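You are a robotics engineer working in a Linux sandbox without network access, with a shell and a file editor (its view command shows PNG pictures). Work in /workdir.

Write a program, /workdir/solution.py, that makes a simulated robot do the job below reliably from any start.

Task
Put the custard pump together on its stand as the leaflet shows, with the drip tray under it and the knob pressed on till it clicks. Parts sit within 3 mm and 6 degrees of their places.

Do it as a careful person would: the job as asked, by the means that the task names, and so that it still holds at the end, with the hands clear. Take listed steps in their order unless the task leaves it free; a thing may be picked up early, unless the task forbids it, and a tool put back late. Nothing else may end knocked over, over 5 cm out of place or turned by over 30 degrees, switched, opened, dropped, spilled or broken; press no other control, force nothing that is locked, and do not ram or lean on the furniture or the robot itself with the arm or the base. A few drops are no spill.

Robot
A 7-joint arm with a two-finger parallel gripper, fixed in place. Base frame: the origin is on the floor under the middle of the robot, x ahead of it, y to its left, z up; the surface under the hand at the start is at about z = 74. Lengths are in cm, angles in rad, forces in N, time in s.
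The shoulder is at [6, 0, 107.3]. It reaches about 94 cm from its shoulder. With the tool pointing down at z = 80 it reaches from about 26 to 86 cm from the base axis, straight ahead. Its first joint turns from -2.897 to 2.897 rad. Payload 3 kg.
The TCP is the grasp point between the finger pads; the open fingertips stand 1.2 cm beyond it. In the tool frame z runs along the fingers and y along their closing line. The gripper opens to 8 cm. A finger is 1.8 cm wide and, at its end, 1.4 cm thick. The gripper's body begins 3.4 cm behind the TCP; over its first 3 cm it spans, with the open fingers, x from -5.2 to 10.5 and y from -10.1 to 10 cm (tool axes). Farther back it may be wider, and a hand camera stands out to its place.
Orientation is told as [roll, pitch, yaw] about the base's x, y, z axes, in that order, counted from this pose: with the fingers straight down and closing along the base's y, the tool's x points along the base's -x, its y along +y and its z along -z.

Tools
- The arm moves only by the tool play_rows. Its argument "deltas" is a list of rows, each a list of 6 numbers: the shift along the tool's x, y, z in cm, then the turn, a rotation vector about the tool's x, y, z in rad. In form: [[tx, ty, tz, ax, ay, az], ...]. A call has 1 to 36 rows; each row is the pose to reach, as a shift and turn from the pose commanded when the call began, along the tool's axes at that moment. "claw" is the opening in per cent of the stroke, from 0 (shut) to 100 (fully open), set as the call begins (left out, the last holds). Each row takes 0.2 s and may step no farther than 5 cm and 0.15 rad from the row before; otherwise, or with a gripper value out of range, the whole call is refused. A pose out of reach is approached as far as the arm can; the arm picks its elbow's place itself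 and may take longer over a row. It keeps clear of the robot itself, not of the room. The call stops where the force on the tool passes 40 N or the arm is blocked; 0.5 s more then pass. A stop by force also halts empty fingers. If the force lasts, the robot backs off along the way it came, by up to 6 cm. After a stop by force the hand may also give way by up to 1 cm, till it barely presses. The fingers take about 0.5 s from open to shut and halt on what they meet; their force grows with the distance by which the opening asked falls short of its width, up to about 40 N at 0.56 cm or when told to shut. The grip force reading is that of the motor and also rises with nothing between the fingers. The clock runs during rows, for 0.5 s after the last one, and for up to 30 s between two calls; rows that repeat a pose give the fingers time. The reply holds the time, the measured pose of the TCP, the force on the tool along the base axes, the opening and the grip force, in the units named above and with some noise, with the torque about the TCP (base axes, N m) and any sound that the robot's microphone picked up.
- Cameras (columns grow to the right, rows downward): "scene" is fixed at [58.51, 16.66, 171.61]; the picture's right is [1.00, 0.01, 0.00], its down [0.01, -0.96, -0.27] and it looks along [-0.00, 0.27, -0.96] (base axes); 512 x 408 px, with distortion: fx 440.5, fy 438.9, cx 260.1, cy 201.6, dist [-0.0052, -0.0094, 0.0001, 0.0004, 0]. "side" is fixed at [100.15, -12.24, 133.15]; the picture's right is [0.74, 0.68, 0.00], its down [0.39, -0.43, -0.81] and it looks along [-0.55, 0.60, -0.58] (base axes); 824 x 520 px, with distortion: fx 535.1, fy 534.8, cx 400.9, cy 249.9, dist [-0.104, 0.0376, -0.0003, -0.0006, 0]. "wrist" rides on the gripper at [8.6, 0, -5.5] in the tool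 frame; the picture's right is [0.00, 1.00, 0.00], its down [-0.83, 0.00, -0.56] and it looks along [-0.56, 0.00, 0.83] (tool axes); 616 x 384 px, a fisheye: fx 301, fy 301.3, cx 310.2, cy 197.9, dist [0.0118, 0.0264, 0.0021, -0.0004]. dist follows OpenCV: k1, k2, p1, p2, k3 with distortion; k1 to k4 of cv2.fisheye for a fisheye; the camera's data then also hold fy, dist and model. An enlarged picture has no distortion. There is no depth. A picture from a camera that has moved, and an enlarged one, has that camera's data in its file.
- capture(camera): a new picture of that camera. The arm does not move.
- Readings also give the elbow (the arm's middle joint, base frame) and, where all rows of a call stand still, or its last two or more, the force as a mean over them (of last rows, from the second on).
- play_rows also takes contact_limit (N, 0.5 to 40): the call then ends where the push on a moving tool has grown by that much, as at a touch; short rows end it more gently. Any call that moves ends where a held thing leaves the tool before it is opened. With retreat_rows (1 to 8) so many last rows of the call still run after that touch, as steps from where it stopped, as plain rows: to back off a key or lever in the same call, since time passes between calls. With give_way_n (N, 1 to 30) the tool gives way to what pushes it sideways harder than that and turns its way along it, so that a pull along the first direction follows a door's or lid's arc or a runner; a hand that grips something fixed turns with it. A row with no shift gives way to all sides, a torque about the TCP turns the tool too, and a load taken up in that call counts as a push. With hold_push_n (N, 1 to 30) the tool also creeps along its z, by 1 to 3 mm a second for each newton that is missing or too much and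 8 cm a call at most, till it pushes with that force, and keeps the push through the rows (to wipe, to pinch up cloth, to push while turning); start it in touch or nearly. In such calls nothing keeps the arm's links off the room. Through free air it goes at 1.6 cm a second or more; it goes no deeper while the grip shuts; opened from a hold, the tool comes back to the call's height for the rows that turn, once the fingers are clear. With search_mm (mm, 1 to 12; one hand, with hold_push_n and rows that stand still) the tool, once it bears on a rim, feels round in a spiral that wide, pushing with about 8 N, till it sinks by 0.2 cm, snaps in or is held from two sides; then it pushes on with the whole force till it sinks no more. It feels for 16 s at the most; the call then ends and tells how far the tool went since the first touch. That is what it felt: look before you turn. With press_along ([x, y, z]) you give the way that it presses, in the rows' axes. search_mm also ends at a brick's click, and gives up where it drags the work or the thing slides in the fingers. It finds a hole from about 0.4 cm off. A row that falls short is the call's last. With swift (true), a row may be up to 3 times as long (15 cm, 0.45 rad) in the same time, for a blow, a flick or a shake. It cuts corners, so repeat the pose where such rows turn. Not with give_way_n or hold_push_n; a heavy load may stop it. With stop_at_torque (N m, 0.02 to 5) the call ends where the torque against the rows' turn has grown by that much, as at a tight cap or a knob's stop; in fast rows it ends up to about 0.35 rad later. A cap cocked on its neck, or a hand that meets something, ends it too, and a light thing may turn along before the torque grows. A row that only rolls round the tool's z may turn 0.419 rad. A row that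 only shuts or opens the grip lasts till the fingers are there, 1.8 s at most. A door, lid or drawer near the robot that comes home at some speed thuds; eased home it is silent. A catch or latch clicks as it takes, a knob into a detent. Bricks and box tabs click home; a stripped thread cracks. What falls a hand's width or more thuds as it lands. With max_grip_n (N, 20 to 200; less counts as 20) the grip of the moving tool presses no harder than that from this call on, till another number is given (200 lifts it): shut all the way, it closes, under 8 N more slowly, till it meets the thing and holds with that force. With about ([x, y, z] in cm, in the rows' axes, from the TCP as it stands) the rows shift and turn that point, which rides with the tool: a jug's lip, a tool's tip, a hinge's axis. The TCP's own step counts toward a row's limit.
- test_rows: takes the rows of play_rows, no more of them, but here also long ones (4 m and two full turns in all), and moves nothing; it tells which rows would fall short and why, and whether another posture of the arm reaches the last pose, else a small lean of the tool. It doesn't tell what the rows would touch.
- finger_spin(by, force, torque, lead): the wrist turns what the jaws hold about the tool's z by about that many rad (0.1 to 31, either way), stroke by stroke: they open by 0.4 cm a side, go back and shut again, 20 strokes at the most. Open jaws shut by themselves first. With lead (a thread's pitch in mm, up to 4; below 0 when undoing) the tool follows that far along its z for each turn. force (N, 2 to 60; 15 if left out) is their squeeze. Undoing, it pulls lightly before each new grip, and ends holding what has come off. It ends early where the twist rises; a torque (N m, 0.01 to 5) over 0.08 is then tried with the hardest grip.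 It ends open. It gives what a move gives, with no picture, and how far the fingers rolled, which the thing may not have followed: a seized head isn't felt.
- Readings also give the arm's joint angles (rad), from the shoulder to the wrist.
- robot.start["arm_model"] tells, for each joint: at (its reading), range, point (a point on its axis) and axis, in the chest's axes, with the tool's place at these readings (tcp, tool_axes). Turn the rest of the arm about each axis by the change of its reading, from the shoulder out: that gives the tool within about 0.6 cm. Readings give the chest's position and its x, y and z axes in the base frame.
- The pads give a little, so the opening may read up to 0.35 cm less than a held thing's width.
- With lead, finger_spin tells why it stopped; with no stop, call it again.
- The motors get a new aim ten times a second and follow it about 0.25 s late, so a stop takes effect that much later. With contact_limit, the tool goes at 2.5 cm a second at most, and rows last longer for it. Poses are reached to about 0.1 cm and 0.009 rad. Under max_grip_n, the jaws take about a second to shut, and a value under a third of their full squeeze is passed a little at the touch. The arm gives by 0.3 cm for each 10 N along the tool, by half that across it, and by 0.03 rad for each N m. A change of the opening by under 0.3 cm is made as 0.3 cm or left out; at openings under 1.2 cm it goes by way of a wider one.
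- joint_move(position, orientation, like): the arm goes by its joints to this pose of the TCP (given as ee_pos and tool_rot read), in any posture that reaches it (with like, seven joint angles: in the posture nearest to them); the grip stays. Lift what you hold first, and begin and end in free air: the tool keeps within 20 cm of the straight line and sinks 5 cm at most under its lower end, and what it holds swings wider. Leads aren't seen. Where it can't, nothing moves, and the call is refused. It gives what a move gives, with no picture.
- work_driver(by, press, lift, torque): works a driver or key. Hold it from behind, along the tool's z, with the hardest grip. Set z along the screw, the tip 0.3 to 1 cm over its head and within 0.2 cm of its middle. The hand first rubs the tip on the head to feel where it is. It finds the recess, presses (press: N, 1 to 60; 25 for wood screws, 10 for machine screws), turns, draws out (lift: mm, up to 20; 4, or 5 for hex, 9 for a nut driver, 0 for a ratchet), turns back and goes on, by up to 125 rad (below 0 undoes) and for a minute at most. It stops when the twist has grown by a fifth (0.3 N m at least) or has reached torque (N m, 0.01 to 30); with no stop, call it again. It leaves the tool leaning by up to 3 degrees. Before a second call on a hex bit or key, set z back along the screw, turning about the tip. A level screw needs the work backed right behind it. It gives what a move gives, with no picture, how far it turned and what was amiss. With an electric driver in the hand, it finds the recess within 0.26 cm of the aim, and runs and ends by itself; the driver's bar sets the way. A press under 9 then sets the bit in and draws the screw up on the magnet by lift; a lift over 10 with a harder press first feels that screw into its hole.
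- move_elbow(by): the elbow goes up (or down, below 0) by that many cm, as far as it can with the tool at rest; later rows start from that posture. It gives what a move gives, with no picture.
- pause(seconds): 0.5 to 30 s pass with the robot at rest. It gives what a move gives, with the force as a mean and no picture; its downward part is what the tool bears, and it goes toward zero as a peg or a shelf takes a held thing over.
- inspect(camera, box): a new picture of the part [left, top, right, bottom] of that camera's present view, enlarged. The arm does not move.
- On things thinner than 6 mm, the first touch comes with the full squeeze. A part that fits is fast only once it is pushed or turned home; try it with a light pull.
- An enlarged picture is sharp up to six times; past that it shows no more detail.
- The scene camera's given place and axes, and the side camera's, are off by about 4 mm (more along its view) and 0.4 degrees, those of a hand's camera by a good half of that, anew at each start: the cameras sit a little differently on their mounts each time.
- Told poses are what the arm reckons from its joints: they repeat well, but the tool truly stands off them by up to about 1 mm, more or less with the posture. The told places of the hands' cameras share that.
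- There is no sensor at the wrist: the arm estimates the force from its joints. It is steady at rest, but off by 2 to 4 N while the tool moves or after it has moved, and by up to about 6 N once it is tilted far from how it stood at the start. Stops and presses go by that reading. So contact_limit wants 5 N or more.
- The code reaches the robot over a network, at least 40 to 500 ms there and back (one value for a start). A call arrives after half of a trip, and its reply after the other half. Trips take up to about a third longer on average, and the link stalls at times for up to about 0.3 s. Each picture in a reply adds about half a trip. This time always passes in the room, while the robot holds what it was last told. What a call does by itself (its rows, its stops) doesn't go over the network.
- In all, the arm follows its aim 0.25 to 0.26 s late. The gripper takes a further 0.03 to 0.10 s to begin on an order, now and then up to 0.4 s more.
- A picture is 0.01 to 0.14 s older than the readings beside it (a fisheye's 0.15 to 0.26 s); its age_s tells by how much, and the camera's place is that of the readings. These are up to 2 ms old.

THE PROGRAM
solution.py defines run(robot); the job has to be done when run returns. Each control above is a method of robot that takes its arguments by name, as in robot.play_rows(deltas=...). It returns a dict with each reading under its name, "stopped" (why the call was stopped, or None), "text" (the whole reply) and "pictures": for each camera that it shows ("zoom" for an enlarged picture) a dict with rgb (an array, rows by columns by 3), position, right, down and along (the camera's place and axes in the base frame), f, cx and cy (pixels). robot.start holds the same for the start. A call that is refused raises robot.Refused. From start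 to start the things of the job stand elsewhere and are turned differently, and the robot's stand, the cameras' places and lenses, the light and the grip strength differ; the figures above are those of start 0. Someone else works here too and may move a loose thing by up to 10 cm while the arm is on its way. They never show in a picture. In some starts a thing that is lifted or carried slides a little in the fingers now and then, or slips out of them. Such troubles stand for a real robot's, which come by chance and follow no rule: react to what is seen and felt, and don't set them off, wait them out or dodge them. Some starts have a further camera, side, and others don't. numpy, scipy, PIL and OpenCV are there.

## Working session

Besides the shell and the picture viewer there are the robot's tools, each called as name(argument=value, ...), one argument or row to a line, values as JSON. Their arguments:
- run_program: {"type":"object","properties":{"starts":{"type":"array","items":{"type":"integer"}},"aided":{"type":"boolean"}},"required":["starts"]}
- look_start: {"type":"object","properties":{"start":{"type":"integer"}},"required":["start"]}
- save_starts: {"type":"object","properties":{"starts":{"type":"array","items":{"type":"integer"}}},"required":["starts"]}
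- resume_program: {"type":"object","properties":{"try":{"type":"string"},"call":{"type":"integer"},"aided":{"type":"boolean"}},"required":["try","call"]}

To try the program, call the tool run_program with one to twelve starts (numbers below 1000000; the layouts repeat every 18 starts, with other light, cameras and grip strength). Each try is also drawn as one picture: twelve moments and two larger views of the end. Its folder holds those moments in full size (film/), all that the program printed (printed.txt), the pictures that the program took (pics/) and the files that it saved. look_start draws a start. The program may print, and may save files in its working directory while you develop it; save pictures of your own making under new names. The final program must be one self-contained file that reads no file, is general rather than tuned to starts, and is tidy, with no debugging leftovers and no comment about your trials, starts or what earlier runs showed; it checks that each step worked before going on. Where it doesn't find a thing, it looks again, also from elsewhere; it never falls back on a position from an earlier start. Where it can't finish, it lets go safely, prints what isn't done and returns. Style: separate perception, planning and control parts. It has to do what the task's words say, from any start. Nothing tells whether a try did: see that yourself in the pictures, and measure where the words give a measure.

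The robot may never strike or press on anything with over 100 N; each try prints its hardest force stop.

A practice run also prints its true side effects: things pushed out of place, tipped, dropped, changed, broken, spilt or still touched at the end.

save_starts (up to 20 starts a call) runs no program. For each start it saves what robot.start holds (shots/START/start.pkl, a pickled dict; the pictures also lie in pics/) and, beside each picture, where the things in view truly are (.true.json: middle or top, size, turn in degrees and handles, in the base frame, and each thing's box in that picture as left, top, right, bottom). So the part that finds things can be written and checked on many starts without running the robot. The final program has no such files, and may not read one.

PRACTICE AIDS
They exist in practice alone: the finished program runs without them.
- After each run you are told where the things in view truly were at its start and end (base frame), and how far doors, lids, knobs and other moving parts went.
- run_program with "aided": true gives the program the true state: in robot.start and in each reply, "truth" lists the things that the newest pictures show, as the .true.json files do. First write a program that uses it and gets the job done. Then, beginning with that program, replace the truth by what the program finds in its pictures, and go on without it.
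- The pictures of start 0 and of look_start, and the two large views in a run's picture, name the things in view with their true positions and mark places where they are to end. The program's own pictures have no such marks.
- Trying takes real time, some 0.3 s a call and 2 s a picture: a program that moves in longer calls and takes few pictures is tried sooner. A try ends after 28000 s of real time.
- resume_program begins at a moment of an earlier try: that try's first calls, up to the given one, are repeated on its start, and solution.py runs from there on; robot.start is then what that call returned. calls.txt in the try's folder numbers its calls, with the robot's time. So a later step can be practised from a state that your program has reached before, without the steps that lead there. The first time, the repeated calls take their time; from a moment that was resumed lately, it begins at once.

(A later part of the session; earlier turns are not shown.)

```bash
cd /workdir && cat src/c_robot.py src/d_view.py src/e_fit.py src/f_find.py
```

```text
# ======================================================================================
# The robot's body
# ======================================================================================

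SHOULDER = np.array([6.0, 0.0, 107.3])
UPPER_ARM, FOREARM, WRIST_OFFSET, TOOL_LENGTH = 32.66, 39.28, 8.8, 20.7
UPPER_KINK, FORE_KINK = 0.255, 0.212
TWIST_MIDDLE, TWIST_SPAN = -0.785, 2.78
FINGERTIP, PAD_PIVOT, FINGER_HALF_WIDTH, STROKE = 1.2, 0.7, 0.9, 8.0


def twist_within_range(angle):
    return wrap(angle - TWIST_MIDDLE) + TWIST_MIDDLE


class Posture:
    """Where the arm's joints are, with the elbow up, for an array of tool poses."""

    def __init__(self, tools):
        self.axis = tools[:, :3, 2]
        self.neck = tools[:, :3, 3] - TOOL_LENGTH * self.axis
        self.forearm = outward = unit((self.neck - SHOULDER) * [1, 1, 0])
        for _ in range(8):
            square = np.cross(UP, outward)
            hinge = np.cross(self.axis, self.forearm)
            hinge = hinge * np.sign(dot(hinge, -square)) - 0.03 * square
            self.hinge = unit(hinge - dot(hinge, self.axis) * self.axis)
            ahead = np.cross(self.hinge, self.axis)
            self.wrist = self.neck - WRIST_OFFSET * ahead
            outward = unit((self.wrist - SHOULDER) * [1, 1, 0])
            span = np.linalg.norm(self.wrist - SHOULDER, axis=1, keepdims=True)
            pitch = np.arcsin((self.wrist - SHOULDER)[:, 2:] / span)
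            rise, dip = (np.arccos(np.clip((near ** 2 + span ** 2 - far ** 2) / (2 * near * span), -1, 1))
                         for near, far in ((UPPER_ARM, FOREARM), (FOREARM, UPPER_ARM)))
            self.elbow = SHOULDER + UPPER_ARM * (np.cos(pitch + rise) * outward + np.sin(pitch + rise) * UP)
            self.forearm = np.cos(pitch - dip - FORE_KINK) * outward + np.sin(pitch - dip - FORE_KINK) * UP
        self.spare = UPPER_ARM + FOREARM - span[:, 0]
        self.joints = np.hstack([
            np.arctan2(outward[:, 1:2], outward[:, :1]), np.pi / 2 - pitch - rise - UPPER_KINK, 0 * span,
            rise + dip + UPPER_KINK + FORE_KINK,
            np.arctan2(dot(np.cross(-square, self.hinge), self.forearm), dot(-square, self.hinge)),
            np.arctan2(dot(self.forearm, ahead), dot(self.forearm, self.axis)),
            twist_within_range(np.arctan2(dot(np.cross(-ahead, tools[:, :3, 0]), self.axis),
                                          dot(-ahead, tools[:, :3, 0])))])

    def balls(self):
        """Centres and radii of balls that cover the arm from the shoulder to the hand."""
        left, back, square = -self.hinge, -self.forearm, unit(np.cross(UP, self.wrist - SHOULDER))
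        spots = [(self.wrist + aside * left, 5.3) for aside in (-3.3, 0, 4, 7.8)]
        spots += [(self.neck + along * self.axis, 5.0) for along in (-3.4, 0, 3, 6)]
        spots += [((self.neck + self.wrist) / 2, 5.3)]
        spots += [(self.wrist + along * back + aside * left, radius) for along, aside, radius in
                  ((4, 8.5, 4.5), (8, 8, 4.5), (12, 7, 4.5), (16, 5, 5), (20, 2, 6), (24, 0, 6.2), (29, 0, 6.5), (34, 0, 7))]
        spots += [(self.elbow + aside * square, 6.0) for aside in (-5.5, 0, 5.5)]
        spots += [(SHOULDER + share * (self.elbow - SHOULDER), 8.5) for share in np.linspace(0, 0.8, 5)]
        return np.stack([np.c_[centres, np.full(len(centres), radius)] for centres, radius in spots], axis=1)


def packed(x, y, z, radius, spacing):
    """Balls of one radius that fill a box, as rows of centre and radius."""
    axes = [np.linspace(low + radius, high - radius, int(np.ceil((high - low - 2 * radius) / spacing)) + 1)
            for low, high in (x, y, z)]
    return np.array([(*centre, radius) for centre in itertools.product(*axes)])


def finger_boxes(opening):
    boxes = (((-0.9, 0.9), (0.0, 1.4), (-0.8, 1.2)),
             ((-1.05, 1.05), (0.8, 2.2), (-2.0, -0.8)),
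             ((-1.05, 1.05), (1.6, 2.8), (-3.4, -2.0)))
    return [(x, sorted(side * (opening / 2 + beyond) for beyond in y), z) for x, y, z in boxes for side in (-1, 1)]


def finger_screens(opening, tool):
    """The fingers as things that hide what is behind them, a little enlarged."""
    return [(Slab(*((low - 0.1, high + 0.1) for low, high in box)), tool) for box in finger_boxes(opening)]


@cache
def hand_balls(opening):
    """Balls that cover the hand, in the tool's axes, grown by the gap that each must keep."""
    fingers = np.vstack([packed(*box, 0.1, 0.75) for box in finger_boxes(opening)])
    body = np.vstack([packed((-2.1, 2.1), (-10.3, 10.3), (-5.4, -3.4), 1.0, 1.2),
                      packed((-3.2, 3.2), (-10.3, 10.3), (-10.5, -4.8), 1.6, 1.7),
                      packed((-5.2, -2.5), (-1.7, 1.7), (-8.5, -4.5), 0.7, 1.2),
                      packed((7.4, 10.9), (-1.5, 1.5), (-8.0, -4.3), 0.9, 1.2),
                      packed((3.0, 9.0), (-1.2, 1.2), (-11.0, -6.5), 1.2, 1.5)])
    return np.vstack([fingers + [0, 0, 0, 0.1], body + [0, 0, 0, 0.5]])


def placed(balls, tools):
    """Balls that ride with the tool, for each of the tool poses."""
    centres = balls[:, :3] @ tools[:, :3, :3].transpose(0, 2, 1) + tools[:, None, :3, 3]
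    return np.concatenate([centres, np.broadcast_to(balls[:, 3:], centres.shape[:2] + (1,))], axis=2)


def tool_rotation(yaw, tilt=0.0):
    """The tool pointing down, turned by yaw; a positive tilt lowers the side that bears the camera."""
    return turn(UP * yaw) @ turn([0, -tilt, 0]) @ DOWNWARD

# ======================================================================================
# Perception: pictures and fitting shapes to their edges
# ======================================================================================

class View:
    """A picture with its camera.

    `mount` corrects the told camera pose, in the camera's axes; `screens` is a shape that hides what is behind it;
    `heed`, if set, tells for each pixel how far edges next to it count.
    """

    def __init__(self, picture, mount=None):
        self.rgb = np.ascontiguousarray(picture["rgb"][..., :3])
        self.size = np.array(self.rgb.shape[1::-1])
        self.gain = float(np.clip(130 / (np.percentile(self.rgb[::8, ::8], 70) + 1), 1, 3))
        axes = np.column_stack([picture[name] for name in ("right", "down", "along")])
        self.told = pose(picture["position"], Rotation.from_matrix(axes).as_matrix())
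        self.camera = self.told if mount is None else self.told @ mount
        self.focal = np.array([picture["f"], picture.get("fy", picture["f"])])
        self.middle = np.array([picture["cx"], picture["cy"]])
        self.lens = picture.get("model")
        self.dist = picture.get("dist")
        self.screens = self.heed = None
        self._slopes = {}

    @property
    def eye(self):
        return self.camera[:3, 3]

    def pixels(self, local):
        """Pixels of points given in the camera's axes."""
        flat = local[..., :2] / np.maximum(local[..., 2:], 1e-3)
        squared = np.sum(flat ** 2, axis=-1, keepdims=True)
        if self.lens == "fisheye":
            angle = np.arctan(np.sqrt(squared))
            bent = angle * (1 + sum(k * angle ** (2 * n + 2) for n, k in enumerate(self.dist)))
            flat = flat * bent / np.maximum(np.sqrt(squared), 1e-9)
        elif self.lens:
            k1, k2, p1, p2, k3 = self.dist
            squared = np.minimum(squared, 1.5)
            skew = np.array([p2, p1])
            flat = (flat * (1 + squared * (k1 + squared * (k2 + squared * k3)) + 2 * (flat @ skew)[..., None])
                    + skew * squared)
        return flat * self.focal + self.middle

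    def project(self, points):
        return self.pixels(carry(inverse(self.camera), points))

    def shows(self, pixels, margin=2):
        return np.all((pixels >= margin) & (pixels <= self.size - 1 - margin), axis=-1)

    def scale(self, point):
        """Pixels per cm at a point."""
        return self.focal[0] / max(carry(inverse(self.camera), point)[2], 1.0)

    def softened(self, blur):
        """The picture blurred and, where it is dim, brightened."""
        return cv2.GaussianBlur(np.float32(self.rgb) * self.gain, (0, 0), blur)

    def slopes(self, blur):
        """The colour gradient's second moments (xx, xy, yy) at each pixel."""
        blur = max(0.8, round(blur * 2) / 2)
        if blur not in self._slopes:
            soft = self.softened(blur)
            across = cv2.Sobel(soft, -1, 1, 0, scale=blur * 2.5 / 8)
            down = cv2.Sobel(soft, -1, 0, 1, scale=blur * 2.5 / 8)
            self._slopes[blur] = np.dstack([(across * across).mean(axis=2), (across * down).mean(axis=2),
                                            (down * down).mean(axis=2)])
            if self.heed is not None:
                self._slopes[blur] *= np.minimum(4 * cv2.GaussianBlur(self.heed, (0, 0), blur + 2), 1)[..., None] ** 2
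        return self._slopes[blur]


def sample(image, pixels):
    """Image values at fractional pixels, given as a 2-D array of pairs."""
    pixels = np.float32(pixels)
    return cv2.remap(image, pixels[..., 0], pixels[..., 1], cv2.INTER_LINEAR, borderMode=cv2.BORDER_REPLICATE)


def hidden(points, eye, shape, depth=14.0):
    """Which points the shape hides from the eye."""
    steps = np.concatenate([np.arange(0.06, 1.0, 0.05), np.arange(1.0, depth, 0.12)])
    return shape.contains(points[:, None] + unit(eye - points)[:, None] * steps[:, None]).any(axis=1)


class Tracing:
    """The edges of a shape that one view shows, at a supposed pose; `share` is their part of those that face it."""

    def __init__(self, view, shape, place, count=260):
        self.view = view
        eye = carry(inverse(place), view.eye)
        finest = 2.0 / view.scale(place[:3, 3])
        spacing = max(len(skeleton(shape)) * 0.35 / count, finest)
        for _ in range(2):
            points, directions = shape.edges(eye, spacing)
            facing = ~hidden(points, eye, shape)
            shown = facing & view.shows(view.project(carry(place, points)), 4)
            if view.screens is not None and shown.any():
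                shown[shown] = ~hidden(carry(place, points[shown]), view.eye, view.screens, 25.0)
            self.points, self.directions, self.share = points[shown], directions[shown], shown.sum() / max(facing.sum(), 1)
            if len(self.points) > 0.6 * count or spacing < 1.3 * finest:
                break
            spacing = max(spacing * max(len(self.points) / count, 0.15), finest)

    def pixels(self, place):
        return self.view.project(carry(place, self.points))

    def normals(self, place):
        along = unit(self.view.project(carry(place, self.points + 0.01 * self.directions)) - self.pixels(place))
        return along[:, ::-1] * [1, -1]

    def agreement(self, place, others, blur):
        """For each of the other poses, the mean sign of a matching edge under the traced points."""
        if not len(self.points):
            return np.zeros(len(others))
        across, down = np.float32(self.normals(place)).T
        to_camera = inverse(self.view.camera) @ others
        local = self.points @ to_camera[:, :3, :3].transpose(0, 2, 1) + to_camera[:, None, :3, 3]
        xx, xy, yy = np.moveaxis(sample(self.view.slopes(blur), self.view.pixels(local)), -1, 0)
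        strength = np.sqrt(xx + yy + 1e-6)
        aligned = (xx * across ** 2 + 2 * xy * across * down + yy * down ** 2) / strength ** 2
        return np.mean((aligned ** 4 - 0.27) * strength / (strength + 12), axis=1)

    def nearest_edges(self, place, reach):
        """Pixels, normals and weights of the best edge within reach of each traced point."""
        pixels, normals = self.pixels(place), self.normals(place)
        steps = np.arange(-np.ceil(reach) - 2, np.ceil(reach) + 2.1, 0.5)
        lines = pixels[:, None] + steps[:, None] * normals[:, None]
        soft = self.view.softened(0.7)
        beside = normals[:, None, ::-1] * [1, -1]
        colours = np.mean([sample(soft, lines + side * beside) for side in (-2, -1, 0, 1, 2)], axis=0)
        slope = np.sqrt(np.mean((colours[:, 4:] - colours[:, :-4]) ** 2, axis=2))
        before, here, after = slope[:, :-2], slope[:, 1:-1], slope[:, 2:]
        steps = steps[3:-3]
        merit = np.where((here >= before) & (here > after), np.sqrt(here), 0) * np.exp(-(steps / reach) ** 2)
        best = (np.arange(len(pixels)), merit.argmax(axis=1))
        curve = np.minimum(before[best] - 2 * here[best] + after[best], -1e-6)
        offset = steps[best[1]] + np.clip(0.25 * (before[best] - after[best]) / curve, -0.5, 0.5)
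        strength = np.where(merit[best] > 0, np.maximum(here[best] - 1.5, 0), 0)
        return pixels + offset[:, None] * normals, normals, strength / (strength + 6)


@dataclass
class Match:
    place: np.ndarray
    score: float


def nudged(place, frame, motion):
    """The pose after a small shift and turn (six numbers) in the axes of `frame`."""
    return frame @ pose(motion[:3], turn(motion[3:])) @ inverse(frame) @ place


def edge_pull(tracing, edges, place, frame, reach):
    """The normal equations of the small motion that brings traced points onto the edges found for them."""
    found, normals, weights = edges
    pixels = tracing.pixels(place)
    errors = np.sum((pixels - found) * normals, axis=1)
    slopes = np.array([np.sum((tracing.pixels(nudged(place, frame, 1e-4 * motion)) - pixels) * normals, axis=1) / 1e-4
                       for motion in np.eye(6)])
    weighted = slopes * weights * 25 / len(pixels) / ((0.4 * reach) ** 2 + errors ** 2)
    return weighted @ slopes.T, -weighted @ errors


def polish(views, shape, start, slack, frame, reach=6.0):
    """Slides a shape onto the pictures' edges. `slack` is the spread allowed to each of its six motions."""
    slack, place, tracings = np.maximum(slack, 1e-6), start, []
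    for stage, span in enumerate(np.maximum(reach * 0.62 ** np.arange(6), 2.0)):
        if stage % 2 == 0:
            tracings = [tracing for view in views if len((tracing := Tracing(view, shape, place)).points) >= 12]
        if not tracings:
            return Match(place, 0.0)
        edges = [tracing.nearest_edges(place, span) for tracing in tracings]
        for _ in range(3):
            stiffness, pull = map(sum, zip(*(edge_pull(*pair, place, frame, span) for pair in zip(tracings, edges))))
            moved = inverse(frame) @ place @ inverse(start) @ frame
            strain = np.clip(np.r_[moved[:3, 3], turn_vector(moved)] / slack, -30, 30)
            step = np.linalg.solve(stiffness * np.outer(slack, slack) + np.eye(6), pull * slack - strain)
            place = nudged(place, frame, step * slack)
    scores = [tracing.agreement(place, place[None], np.clip(tracing.view.scale(place[:3, 3]) / 40, 1.0, 2.0))[0]
              for tracing in tracings]
    return Match(place, float(sum(scores) / len(views)))


def best_of(matches):
    return max(matches, key=lambda match: match.score)


def scan(views, shape, guesses, directions, span, keep=3, lifts=(0,), pitch=None):
    """Tries each guess on a grid of shifts along two directions, at each of the lifts.

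    Gives the best poses and the grid's step in pixels.
    """
    scale = views[0].scale(guesses[0][:3, 3])
    count = int(span / pitch + 0.5 if pitch else np.clip(span * scale / 1.5, 2, 18 if len(guesses) < 4 else 9))
    steps = np.linspace(-span, span, 2 * count + 1)
    shifts = np.array(list(itertools.product(steps, steps, lifts))) @ np.vstack([directions, UP])
    step = span / count * scale
    found = []
    for guess in guesses:
        others = np.repeat(guess[None], len(shifts), axis=0)
        others[:, :3, 3] += shifts
        scores = sum(Tracing(view, shape, guess, 140 // len(views)).agreement(guess, others, max(0.6 * step, 1.0))
                     for view in views)
        for _ in range(2):
            best = scores.argmax()
            found.append(Match(others[best].copy(), float(scores[best])))
            scores[np.linalg.norm(shifts - shifts[best], axis=1) < 2.5 * span / count] = -1
    return sorted(found, key=lambda match: -match.score)[:keep], step


def locate(view, shape, guesses, span, slack):
    """The best pose of a shape near the guesses, which may be off by `span` along the table."""
    found, step = scan([view], shape, guesses, np.eye(3)[:2], span)
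    return best_of(polish([view], shape, match.place, slack, pose(middle_of(shape, match.place)), 2 + 1.5 * step)
                   for match in found)


def spun(place, turns):
    return [place @ upright(0, 0, 0, 2 * np.pi * index / turns) for index in range(turns)]


def calibrate(views, shape, places, level):
    """The hand camera's mount and the true pose of a round thing, from its views from several sides.

    The last number tells by how much the views still disagree.
    """
    start = pose([*np.median([place[:2, 3] for place in places], axis=0), level], places[0][:3, :3])
    spread = np.r_[np.full(3, 0.25), np.full(3, 0.004), 2.0, 2.0, 0.08, 0.004, np.full(3 * len(views), 0.035)]

    def unpack(values):
        return (pose(values[:3], turn(values[3:6])),
                [shifted(start, values[6:9] + wobble) for wobble in values[10:].reshape(-1, 3)])

    values = np.zeros(len(spread))
    for reach in (5.0, 3.0, 2.0, 2.0):
        tracings = [Tracing(view, shape, place) for view, place in zip(views, places)]
        edges = [tracing.nearest_edges(place, reach) for tracing, place in zip(tracings, places)]

        def residuals(scaled):
            trial, spots = unpack(scaled * spread)
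            errors = [scaled]
            for tracing, (found, normals, weights), spot in zip(tracings, edges, spots):
                local = carry(inverse(tracing.view.told @ trial) @ spot, tracing.points * (1 + scaled[9] * spread[9]))
                error = np.sum((tracing.view.pixels(local) - found) * normals, axis=1)
                errors.append(0.3 * weights * np.arcsinh(error / 0.7))
            return np.concatenate(errors)

        values = least_squares(residuals, values, max_nfev=30).x
        mount, places = unpack(values * spread)
        for view in views:
            view.camera = view.told @ mount
    return mount, shifted(start, (values * spread)[6:9]), np.abs((values * spread)[10:]).max()

# ======================================================================================
# Perception: finding things anywhere on the table
# ======================================================================================

def ramp(values, low, high):
    return np.clip((values - low) / (high - low), 0, 1)


def colour_maps(rgb, grey):
    """For each pixel, how far it is of each colour, given the table's grey."""
    red, green, blue = np.moveaxis((np.float32(rgb) + 6) / (np.float32(grey) + 6), -1, 0)
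    light = (red + green + blue) / 3
    redder, warmer, bluer = (red - green) / (red + green), (green - blue) / (green + blue), (blue - red) / (blue + red)
    plain = ramp(np.maximum(np.abs(redder), np.abs(warmer)), 0.17, 0.09)
    return {"blue": ramp(bluer, 0.05, 0.14) * ramp(warmer, 0.0, -0.04),
            "red": ramp(redder, 0.22, 0.36) * ramp(warmer - redder, 0.05, -0.1),
            "green": ramp(redder, -0.08, -0.2) * ramp(warmer, 0.04, 0.12),
            "yellow": ramp(warmer, 0.1, 0.25) * ramp(redder, 0.21, 0.15) * ramp(redder, -0.08, -0.02),
            "brown": ramp(warmer, 0.05, 0.15) * ramp(redder, 0.09, 0.16) * ramp(redder, 0.42, 0.34) * ramp(light, 1.15, 0.95),
            "white": ramp(light, 1.12, 1.35) * plain,
            "dark": ramp(light, 0.68, 0.42) * ramp(np.maximum(np.abs(red - green), np.abs(green - blue)), 0.2, 0.12),
            "steel": ramp(np.abs(light - 0.95), 0.15, 0.4) * plain,
            "": np.zeros_like(light)}


class Overview:
    """One view of the table, laid out as a map round a centre."""

    CELL = 0.2

    def __init__(self, view, centre, radius, grey=None):
        self.view, self.open = view, np.ones(view.rgb.shape[:2], np.float32)
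        steps = np.arange(-radius, radius, self.CELL)
        self.grid = np.dstack([*np.meshgrid(steps, steps), np.zeros((len(steps), len(steps)))]) + centre
        self.grey = self._table_grey() if grey is None else grey
        self.colours = colour_maps(view.rgb, self.grey)

    def _table_grey(self):
        view, points = self.view, self.grid[::4, ::4].reshape(-1, 3)
        points = points[view.shows(view.project(points))]
        if view.screens is not None and len(points):
            points = points[~hidden(points + 0.1 * UP, view.eye, view.screens, 25.0)]
        colours = sample(view.rgb, view.project(points)[None])[0] if len(points) else view.rgb[0]
        spread = np.ptp(np.float32(colours), axis=1) / (colours.max(axis=1) + 1.0)
        return np.median(colours[spread <= np.median(spread)], axis=0)

    def cover(self, shape, place):
        """Leaves the outline of a known thing out of later searches."""
        local = carry(inverse(self.view.camera) @ place, skeleton(shape))
        if np.sum(local[:, 2] > 1) > 2:
            cv2.fillConvexPoly(self.open, cv2.convexHull(np.int32(self.view.pixels(local[local[:, 2] > 1]))), 0)

    def blank(self, balls):
        """Wipes out what the robot covers."""
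        for ball, layer in itertools.product(balls, (self.open, *self.colours.values())):
            centre = np.int32(self.view.project(ball[:3])).tolist()
            cv2.circle(layer, centre, int(ball[3] * self.view.scale(ball[:3])) + 1, 0, -1)

    def _disc(self, inner, outer):
        steps = np.arange(-np.ceil(outer / self.CELL), np.ceil(outer / self.CELL) + 1) * self.CELL
        across, along = np.meshgrid(steps, steps)
        radius = np.hypot(across, along)
        band = ramp(radius, inner - self.CELL, inner) * ramp(radius, outer + self.CELL / 2, outer - self.CELL / 2)
        return np.float32(band / band.sum()), np.arctan2(along, across)

    def likeness(self, look):
        """For each cell, how far the colours and edges there are those of `look`."""
        pixels = self.view.project(self.grid + look.height * UP)
        shown = sample(self.open, pixels) * self.view.shows(pixels)
        colour = sample(self.colours[look.colour], pixels) * shown
        beyond = look.outer * (1.65 if look.turns > 8 else 1.0) + 0.7
        score = (cv2.filter2D(colour, -1, self._disc(look.inner, look.outer)[0])
                 - cv2.filter2D(colour, -1, self._disc(beyond, beyond + 0.9)[0]))
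        if look.rim:
            flat = cv2.GaussianBlur(np.float32(sample(self.view.rgb, pixels)), (0, 0), 0.8)
            across, along = cv2.Sobel(flat, -1, 1, 0, scale=0.25), cv2.Sobel(flat, -1, 0, 1, scale=0.25)
            energy = (across ** 2 + along ** 2).mean(axis=2) + 60
            band, angle = self._disc(look.rim - 0.1, look.rim + 0.15)
            roundness = sum(cv2.filter2D(moment.mean(axis=2) / energy * shown, -1, band * wave(2 * angle))
                            for moment, wave in ((across ** 2 - along ** 2, np.cos), (2 * across * along, np.sin)))
            score += 0.8 * roundness * (ramp(score, 0.0, 0.25) if look.colour else 1)
        return score * self.view.shows(pixels)

    def _peaks(self, score, least, apart):
        """The score's peaks as (score, point), highest first."""
        size = 2 * int(apart / self.CELL) + 1
        peaks = (score > least) & (score >= cv2.dilate(score, np.ones((size, size), np.uint8)))
        return sorted(zip(score[peaks], self.grid[peaks]), key=lambda peak: -peak[0])

    def strays(self, kind, solids, earlier=None):
        """Patches that have the kind's colour and size, however it lies, as (likeness, point).

        What an earlier view showed too counts for less, and so does what shows on top of the known solids.
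        """
        patch = self.colours[kind.rest.colour] * (0.35 + 0.65 * self.open)
        if earlier is not None:
            change = np.abs(self.view.softened(1.0) / (earlier.softened(1.0) + 8) - 0.95).max(axis=2)
            patch = patch * ramp(cv2.dilate(change, np.ones((3, 3), np.uint8)), 0.12, 0.3)
        radius, rise = min(kind.look.outer + 0.3, 4.5), min(kind.look.outer, 2.0) * UP
        pixels = self.view.project(self.grid + rise)
        patch = sample(patch, pixels) * self.view.shows(pixels)
        score = (cv2.filter2D(patch, -1, self._disc(0, radius)[0])
                 - cv2.filter2D(patch, -1, self._disc(radius + 1.5, radius + 3)[0]))
        leads = []
        for likeness, point in self._peaks(score, 0.08, radius + 1.5):
            ray = point + rise + np.outer(np.arange(30, 0, -0.3), unit(self.view.eye - point))
            leads.append((likeness, next(iter(ray[solids.distance(ray) < 0.15]), point)))
        return leads

    def find(self, kind, count=3):
        """Upright places where the kind may stand, best first, scored by colour and edges."""
        matches = []
        for likeness, point in self._peaks(self.likeness(kind.look), 0.2, max(kind.look.outer, 1.5))[:count]:
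            turns = kind.look.turns if kind.look.turns > 8 else 1
            slack = np.array([1, 1, 0, 0, 0, 0.2 * (turns > 1)])
            match = locate(self.view, kind.shape, spun(upright(*point), turns), 2.6 if turns > 1 else 0.5, slack)
            matches.append(Match(match.place, 0.5 * likeness + match.score))
        return sorted(matches, key=lambda match: -match.score)

    def find_leaflet(self, near):
        """The leaflet that faces the robot's side of the table from behind the point `near`."""
        width, length = LEAFLET_SIZE
        foot, side = np.linspace(-0.48, 0.48, 25) * width, np.linspace(0.03, 0.6, 7) * length
        border = np.r_[np.c_[foot, 0 * foot], np.c_[0 * side - width / 2, side], np.c_[0 * side + width / 2, side]]
        inward = np.r_[np.tile([0, 1], (25, 1)), np.tile([1, 0], (7, 1)), np.tile([-1, 0], (7, 1))]
        face = LEAFLET.members[0][1]
        inside, outside = (carry(face, np.c_[border + sign * inward, np.zeros(len(border))]) for sign in (0.9, -0.9))
        white = cv2.GaussianBlur(self.colours["white"], (0, 0), 0.5 * self.view.scale(near))
        offsets = np.array([(x, y, 0) for x in np.arange(-24, 24.1, 1.2) for y in np.arange(5, 45, 0.7)])
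        best = Match(np.eye(4), -1.0)
        for yaw in heading(near) - np.pi / 2 + np.radians(np.arange(-70, 71, 3)):
            frame = upright(*near, yaw)
            pixels = [self.view.project(carry(frame, offsets[:, None] + points)) for points in (inside, outside)]
            shown = self.view.shows(pixels[0]) & self.view.shows(pixels[1])
            scores = np.mean((sample(white, pixels[0]) - sample(white, pixels[1])) * shown, axis=1)
            if scores.max() > best.score:
                best = Match(frame @ pose(offsets[scores.argmax()]), float(scores.max()))
        refined = polish([self.view], LEAFLET, best.place, np.array([1, 1, 0, 0, 0, 0.05]), best.place)
        return Match(refined.place, best.score)
```

```bash
cd /workdir && cat src/g_table.py src/h_eyes.py
```

```text
# ======================================================================================
# What is known of the table
# ======================================================================================

@dataclass
class Load:
    """A part in the hand, with its pose in the tool's axes and how the hand camera last saw it there.

    `vacated` holds the spot that it was taken from, if it can be put back there.
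    """

    kind: Kind
    hold: Hold
    place: np.ndarray
    vacated: tuple = ()
    seen: Match = None
    lost: bool = False

    def shape(self):
        """The part's shape; a soft one is squashed between the pads."""
        if not self.hold.squeeze_to:
            return self.kind.shape
        squash = np.diag([1, self.hold.squeeze_to / 2 / self.kind.shape.radius, 1, 1])
        spin = pose(rotation=self.place[:3, :3])
        return Built((self.kind.shape, spin.T @ squash @ spin))

    def balls(self):
        points = carry(self.place, skeleton(self.kind.shape))
        return np.c_[points, np.full(len(points), 0.05)]


@dataclass
class Table:
    """The table's height, each thing's place, the parts fitted so far and what else stands there.

    `ground` is the outline round all that has stood there, and so lies within the table's top.
    `maybe` holds solids that need not be there, but that the arm keeps clear of.
    """

    level: float
    places: dict
    fitted: list
    others: list
    ground: np.ndarray = None
    maybe: tuple = ()

    def solids(self, without=()):
        return [(kind.shape, place) for kind, place in self.places.items() if kind not in without] + self.others

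    def obstacles(self):
        return [*self.solids(), *self.maybe]

    def centre(self):
        return self.places[STAND][:3, 3]

    def loose(self):
        return [kind for kind in STEPS if kind in self.places and kind not in self.fitted]

    def next_part(self):
        return STEPS[len(self.fitted)]

    def on_pump(self, kind):
        offset = (self.places[kind] - self.seat(kind))[:3, 3]
        return np.hypot(*offset[:2]) < (8 if kind is TRAY else 3) and offset[2] > -1

    def underneath(self, kind):
        """The point that a part rests on, below its anchor."""
        place = self.places[kind]
        height = place[2, 3] if is_upright(place) else lowest(kind.shape, place)
        return np.r_[carry(place, kind.rest.anchor * UP)[:2], max(height, self.level)]

    def base_of(self, kind):
        """The kind that a part is put on or in."""
        return next(other for other in (STAND, *STEPS) if other.name == kind.seat.onto)

    def seat(self, kind):
        """The part's place in the finished pump: on its base and, within their play, toward the stand's hole."""
        stand, base = self.places[STAND], self.base_of(kind)
        if kind is TRAY:
            return stand @ pose((HOLE[0], HOLE[1], kind.seat.height))
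        hole = carry(stand, HOLE)[:2]
        middle = self.places[base][:2, 3] if base in self.fitted else hole
        return upright(*(middle + np.clip(hole - middle, -0.05, 0.05)), stand[2, 3] + kind.seat.height)

    def mouth(self, kind):
        """The point at which a part meets the one that it goes on."""
        base = self.base_of(kind)
        place = self.places[base] @ pose(HOLE * [1, 1, 0] * (base is STAND))
        height = self.seat(kind)[2, 3] + kind.seat.travel
        return carry(place, UP * (height - place[2, 3]) / place[2, 2])

    def hints(self, kind):
        """Leads to a missing part, as (likeness, point): where it last was, and the pump if that was near."""
        if kind not in self.places:
            return []
        point, seat = self.underneath(kind), self.seat(kind)[:3, 3]
        near = np.hypot(*(point - seat)[:2]) < 7
        return [(0.3 + self.on_pump(kind), point)] + [(0.5, seat + rise * UP) for rise in (0, kind.seat.travel) if near]

    def at_step(self, kind):
        """The table as it will be when this part's turn has come."""
        earlier = list(STEPS[:STEPS.index(kind)])
        seats = {part: self.seat(part) for part in earlier if part not in self.fitted}
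        return replace(self, places=self.places | seats, fitted=earlier)

    def with_place(self, kind, place):
        return replace(self, places=self.places | {kind: place})

    def without(self, kind):
        return replace(self, places={other: place for other, place in self.places.items() if other is not kind})

    def doubting(self, kind):
        """The table on which a part may or may not be at its place, and the next one anywhere on its way in."""
        due = self.next_part()
        maybe = [(due.shape, shifted(self.seat(due), rise * UP)) for rise in (0, due.seat.travel + 1)]
        return replace(self.without(kind), maybe=maybe + ([(kind.shape, self.places[kind])] if kind in self.places else []))

    def note_ground(self):
        corners = np.vstack([carry(place, skeleton(shape)) for shape, place in self.solids()])
        feet = np.float32(corners[corners[:, 2] < self.level + 2.6, :2])
        self.ground = cv2.convexHull(feet if self.ground is None else np.vstack([feet, self.ground]))[:, 0]

    def may_hold(self, point):
        """Whether a part could have rolled to a point: near the other things, and not behind the leaflet."""
        across, behind, _ = carry(inverse(self.others[0][1]), point)
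        near = self.ground is None or cv2.pointPolygonTest(self.ground, point[:2].tolist(), True) > -14
        return near and (behind < 2 or abs(across) > LEAFLET_SIZE[0] / 2)

    def shift(self, shift):
        self.level += shift[2]
        self.places = {kind: shifted(place, shift) for kind, place in self.places.items()}
        self.others = [(shape, shifted(place, shift)) for shape, place in self.others]

    def move_stand(self, place):
        """The parts on the stand go along with it."""
        motion = place @ inverse(self.places[STAND])
        for kind in (STAND, *self.fitted, *filter(self.on_pump, self.loose())):
            self.places[kind] = motion @ self.places[kind]


# ======================================================================================
# Perception: taking pictures and measuring single things
# ======================================================================================

class Eyes:
    """The cameras, with the corrections found for their mounts."""

    def __init__(self, robot, arm):
        self.robot, self.arm = robot, arm
        self.lenses = robot.start["pictures"]
        self.mounts = {camera: np.eye(4) for camera in self.lenses}
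        self.fixed = [camera for camera in ("scene", "side") if camera in self.lenses]
        self.on_tool = inverse(arm.tool) @ View(self.lenses["wrist"]).told

    def lens(self, camera, tool=None):
        """A view without a fresh picture, for working out what a camera would show."""
        view = View(self.lenses[camera], self.mounts[camera])
        if camera == "wrist":
            view.camera = (self.arm.tool if tool is None else tool) @ self.on_tool @ self.mounts[camera]
        return view

    def hand_lens(self, tool):
        return self.lens("wrist", tool)

    def zoom(self, camera, points, margin, solids=()):
        """An enlarged view of points, with a margin in cm round them; solids and fingers may hide some of it."""
        lens, centre = self.lens(camera), np.mean(points, axis=0)
        pixels = np.clip(lens.project(points), 0, lens.size)
        low, high = pixels.min(axis=0), pixels.max(axis=0)
        half = np.clip((high - low).max() / 2 + margin * lens.scale(centre), 24, lens.size.min() / 2)
        middle = np.clip((low + high) / 2, half, lens.size - half)
        box = np.int32(np.r_[middle - half, middle + half]).tolist()
        view = View(self.robot.inspect(camera=camera, box=box)["pictures"]["zoom"], self.mounts[camera])
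        ray = centre + np.outer(np.arange(0, 25, 1.5), unit(view.eye - centre))
        near = [(shape, place) for shape, place in [*solids, *finger_screens(self.arm.width, self.arm.tool)]
                if shape.distance(carry(inverse(place), ray)).min() < 7.5]
        view.screens = Built(*near) if near else None
        return view

    def close(self, camera, shape, place, margin, solids=()):
        return self.zoom(camera, carry(place, skeleton(shape)), margin, solids)

    def realign(self, camera, shift):
        """Corrects a fixed camera whose findings were off by a shift."""
        view = self.lens(camera)
        self.mounts[camera] = inverse(view.told) @ shifted(view.camera, shift)

    def whole(self, camera):
        return View(self.robot.capture(camera=camera)["pictures"][camera], self.mounts[camera])

    def overview(self, camera, centre, radius, solids):
        """A fresh map of the table without what the robot and the known solids hide."""
        overview, tool = Overview(self.whole(camera), centre, radius), self.arm.tool
        if camera != "wrist":
            overview.blank(np.vstack([Posture(tool[None]).balls()[0], placed(hand_balls(STROKE), tool[None])[0]]))
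        for shape, place in solids + finger_screens(self.arm.width, tool):
            overview.cover(shape, place)
        return overview

    def find(self, camera, overview, kind, before=None):
        """Where the kind stands, or None. A new place has to hold up in an enlarged picture."""
        matches = [match for match in overview.find(kind) if match.score > 0.7 * kind.look.least]
        if before is not None and any(same_place(kind, match.place, before) for match in matches):
            return before
        confirmed = []
        for match in matches:
            if match.score > matches[0].score - 0.2 or not confirmed:
                view = self.close(camera, kind.shape, match.place, 2.5)
                near = Overview(view, match.place[:3, 3], 4 + 2 * kind.look.outer, overview.grey)
                least = max([kind.look.least] + [found.score for rival in rivals_of(kind) for found in near.find(rival, 1)
                                                 if gap(found.place, match.place)[0] < 2.5])
                confirmed += [found for found in near.find(kind, 1) if found.score > least]
        return best_of(confirmed).place if confirmed else None

    def find_in_holder(self, camera, holder):
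        """The plunger's place in either of the holder's pockets, or None."""
        places = [place @ pose(POCKET) for place in spun(holder, 2)]
        view = self.zoom(camera, np.vstack([carry(place, skeleton(PLUNGER.shape)) for place in places]), 1.5)
        matches = []
        for place in places:
            view.screens = Built((HOLDER.shape, place @ pose(-POCKET)))
            matches.append(measure_resting(view, PLUNGER, place, 0.3))
        best = best_of(matches)
        return upright(*best.place[:3, 3], heading(best.place[:3, 3] - holder[:3, 3])) if best.score > 0.15 else None


def rivals_of(kind):
    """The other kinds that it could be taken for."""
    return [other for other in (*STEPS, TARTLET) if other is not kind and other.look.colour == kind.look.colour
            and abs(other.look.outer - kind.look.outer) < 1.5]


def same_place(kind, first, second):
    distance, angle = gap(first, second)
    return distance < 0.9 and lean(second) < 0.2 and (kind is not TRAY or angle < 0.1)


def clear_score(kind):
    """The score of a fit that leaves no doubt; the spring's thin turns never score as well as solid edges."""
    return 0.19 if kind is SPRING else 0.3


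def measure_resting(view, kind, place, span):
    """Fits a thing that rests as it did at a place, but may have been shifted along the table."""
    spinning = kind is SPRING and is_upright(place)
    turning = 0.4 if spinning else 0.1 * (kind.look.turns > 1 or not is_upright(place))
    return locate(view, kind.shape, spun(place, 8 if spinning else 1), span, np.array([1, 1, 0.03, 0, 0, turning]))


def is_gone(view, kind, place):
    """Whether a view shows a thing's place well, and no such thing there."""
    middle = carry(inverse(view.camera), middle_of(kind.shape, place))
    return (np.linalg.norm(middle) < 30 and unit(middle)[2] > 0.6
            and Tracing(view, kind.shape, place).share > (0.2 if kind is STAND else 0.5)
            and measure_resting(view, kind, place, 1.0).score < 0.5 * clear_score(kind))


def attitudes(kind, point, step):
    """Places of a part at a point, with its axis pointing every way; more finely for the ways it rests by itself."""
    leans = [(angle, step) for angle in np.arange(step, (0.53 if kind.rest.reversible else 0.97) * np.pi, step)]
    places = [resting(kind, point, angle, yaw) for angle, apart in leans + [(np.radians(own), step / 2) for own in kind.rest.leans]
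              for yaw in np.linspace(0, 2 * np.pi, int(2 * np.pi * np.sin(angle) / apart) + 1, endpoint=False)]
    return [spot for place in places if lean(place) < 0.6 for spot in spun(place, 36)] if kind is TRAY else places


def plausible(views, kind, shape, place, level):
    """A fit scored by the edges that show; less where it is hidden, lies within other things or is not held up."""
    tracings = [Tracing(view, shape, place) for view in views]
    shares = np.array([tracing.share for tracing in tracings])
    scores = np.array([tracing.agreement(place, place[None], 1.5)[0] for tracing in tracings])
    points = carry(place, skeleton(shape))
    room = np.min([points[:, 2] - level] + [view.screens.distance(points) for view in views if view.screens], axis=0)
    feet = np.float32(points[room < 0.45, :2])
    weight = carry(place, kind.rest.anchor * UP)[:2].tolist()
    overhang = -cv2.pointPolygonTest(cv2.convexHull(feet), weight, True) if len(feet) else np.inf
    return Match(place, scores @ shares / np.maximum(shares, 0.6).sum() - 0.2 * max(-room.min() - 0.35, 0)
                 - 0.08 * ramp(overhang, 0.5, 1.5))


def measure_fallen(views, kind, point, level):
    """Fits a part that may stand, lie or lean in any way near a point."""
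    rough = kind.shape.sleeve() if kind is SPRING else kind.shape
    reach = np.linalg.norm(skeleton(rough) - kind.rest.anchor * UP, axis=1).max()
    pitch = 0.3 if reach < 4 else 0.5
    for view in views:
        view.heed = Overview(view, point, reach + 4).colours[kind.rest.colour.replace("white", "steel")]
    guesses = attitudes(kind, point, np.clip(2.2 * pitch / reach, 0.15, 0.3))
    found, step = scan(views, rough, guesses, np.eye(3)[:2], 3.0, keep=24, lifts=(0, 0.7, 1.4, 2.1), pitch=pitch)
    slack = np.array([0.5, 0.5, 0.4, 0.2, 0.2, 0.2])
    for keep in (5, 1):
        places = [polish(views, rough, match.place, slack, pose(middle_of(rough, match.place)), 2 + 1.5 * step).place
                  for match in found]
        found = sorted((plausible(views, kind, rough, place, level) for place in places), key=lambda match: -match.score)[:keep]
    place = min(ends(kind, found[0].place), key=lean)
    if lean(place) < 0.07 and place[2, 3] < level + 0.25:
        place = upright(*middle_of(rough, place)[:2], level, heading(place[:, 0])) @ pose(-bounds(rough)[0] * [1, 1, 0])
    if kind is SPRING:
        return best_of(polish(views, kind.shape, start, np.array([0.1, 0.1, 0.15, 0.02, 0.02, 0.4]), start)
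                       for start in spun(place, 8))
    return Match(place, found[0].score)


def measure_held(view, load, tool):
    """Fits a part in the hand, which may have slid along the pads or swung between them."""
    shape = load.shape()
    if load.seen is None:
        return polish([view], shape, tool @ load.place, np.array([0.1, 0.1, 0.1, 0.01, 0.012, 0.004]), tool, 12.0)
    start, sagging = tool @ load.seen.place, load.kind is HOPPER
    sideways = 0.0 if load.hold.snug else 0.1
    near = polish([view], shape, start, np.array([sideways, 0.01, 0.1, 0.01 * sagging, 0.012, 0]), tool, 12.0)
    if near.score > 0.85 * max(load.seen.score, clear_score(load.kind)):
        return near
    pads = tool @ pose(PAD_PIVOT * UP)
    swung = [nudged(start, pads, np.array([0, 0, 0, sag, swing, 0])) for sag in ((0, -0.06, 0.06) if sagging else (0,))
             for swing in (0, -0.07, 0.07, -0.15, 0.15, -0.3, 0.3, -0.5, 0.5)]
    slid, _ = scan([view], shape, [shifted(place, -0.8 * UP) for place in swung], tool[:3, [0, 2]].T, 1.2, keep=5)
    slack = np.array([0.08, 0.02 + 0.1 * sagging, 0.08, 0.05 * sagging, 0.05, 0.03 * sagging])
    fits = [polish([view], shape, place, slack, pads, 10.0) for place in swung[:5] + [match.place for match in slid]]
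    shown = Tracing(view, shape, start).share + 1e-6

    def merit(fit):
        slide, swing = gap(pads, fit.place @ inverse(start) @ pads)
        return fit.score * min(1.25 * Tracing(view, shape, fit.place).share / shown, 1) - 0.1 * min(slide, 0.6) - 0.25 * swing

    far = max(fits, key=merit)
    return far if merit(far) > near.score + 0.04 else near


def measure_seated(view, kind, seat):
    """Fits a part that is at its seat or has stuck on the way there."""
    if kind is TRAY:
        on_rails = [nudged(seat, seat, np.array([0, 0, 0.3, 0, roll, 0])) for roll in (-0.075, 0.075)]
        found, step = scan([view], kind.shape, [seat, *on_rails], seat[:3, :2].T, 0.8, keep=6)
        slack = np.array([0.2, 0.2, 0.05, 0.02, 0.01, 0.03])
    else:
        leaning = 0.1 if kind is PLUNGER else 0.0
        places = np.array([nudged(seat, seat, np.array([0, 0, rise, x, y, 0]))
                           for x, y in itertools.product(np.arange(-leaning, leaning + 0.01, 0.02), repeat=2)
                           for rise in np.arange(-1.0, kind.seat.travel + 0.5, 0.08)])
        scores = Tracing(view, kind.shape, seat).agreement(seat, places, 3.0)
        found, step = [Match(places[scores.argmax()], 0.0), Match(seat, 0.0)], 4.0
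        slack = np.array([0.08, 0.08, 0.3, 0.04, 0.04, 0])
    return best_of(polish([view], kind.shape, match.place, slack, pose(match.place[:3, 3]), 2 + 1.5 * step)
                   for match in found)


def measure_rod(view, place):
    """Fits the plunger, which may lean about its foot."""
    foot = pose(place[:3, 3])
    guesses = np.array([foot @ pose(rotation=turn([x, y, 0]))
                        for x, y in itertools.product(np.arange(-0.12, 0.13, 0.01), repeat=2)])
    start = guesses[Tracing(view, PLUNGER.shape, foot).agreement(foot, guesses, 4.0).argmax()]
    return polish([view], PLUNGER.shape, start, np.array([0.1, 0.1, 0.03, 0.05, 0.05, 0]), foot, 10.0)


def colour_shares(view, colour, place, radii):
    """For circles round a pose's z axis, how much of each shows a colour."""
    rays = np.array([spot[:3, 0] for spot in spun(place, 36)])
    pixels = view.project(place[:3, 3] + np.array(radii)[:, None, None] * rays)
    return sample(colour_maps(view.rgb, np.full(3, 100))[colour], pixels).mean(axis=1)


def ring_is_near(view, place):
    return colour_shares(view, "red", place @ pose(0.4 * UP), [0.5, 1.0, 1.5]).max() > 0.15


def spring_is_in(view, barrel):
    """Whether the barrel's mouth shows green, with none of it standing over the rim."""
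    *mouth, rim = colour_shares(view, "green", barrel @ pose(BARREL.shape.height * UP), [0.4, 0.7, 1.0, 1.55])
    return np.mean(mouth) > 0.3 and rim < 0.1
```

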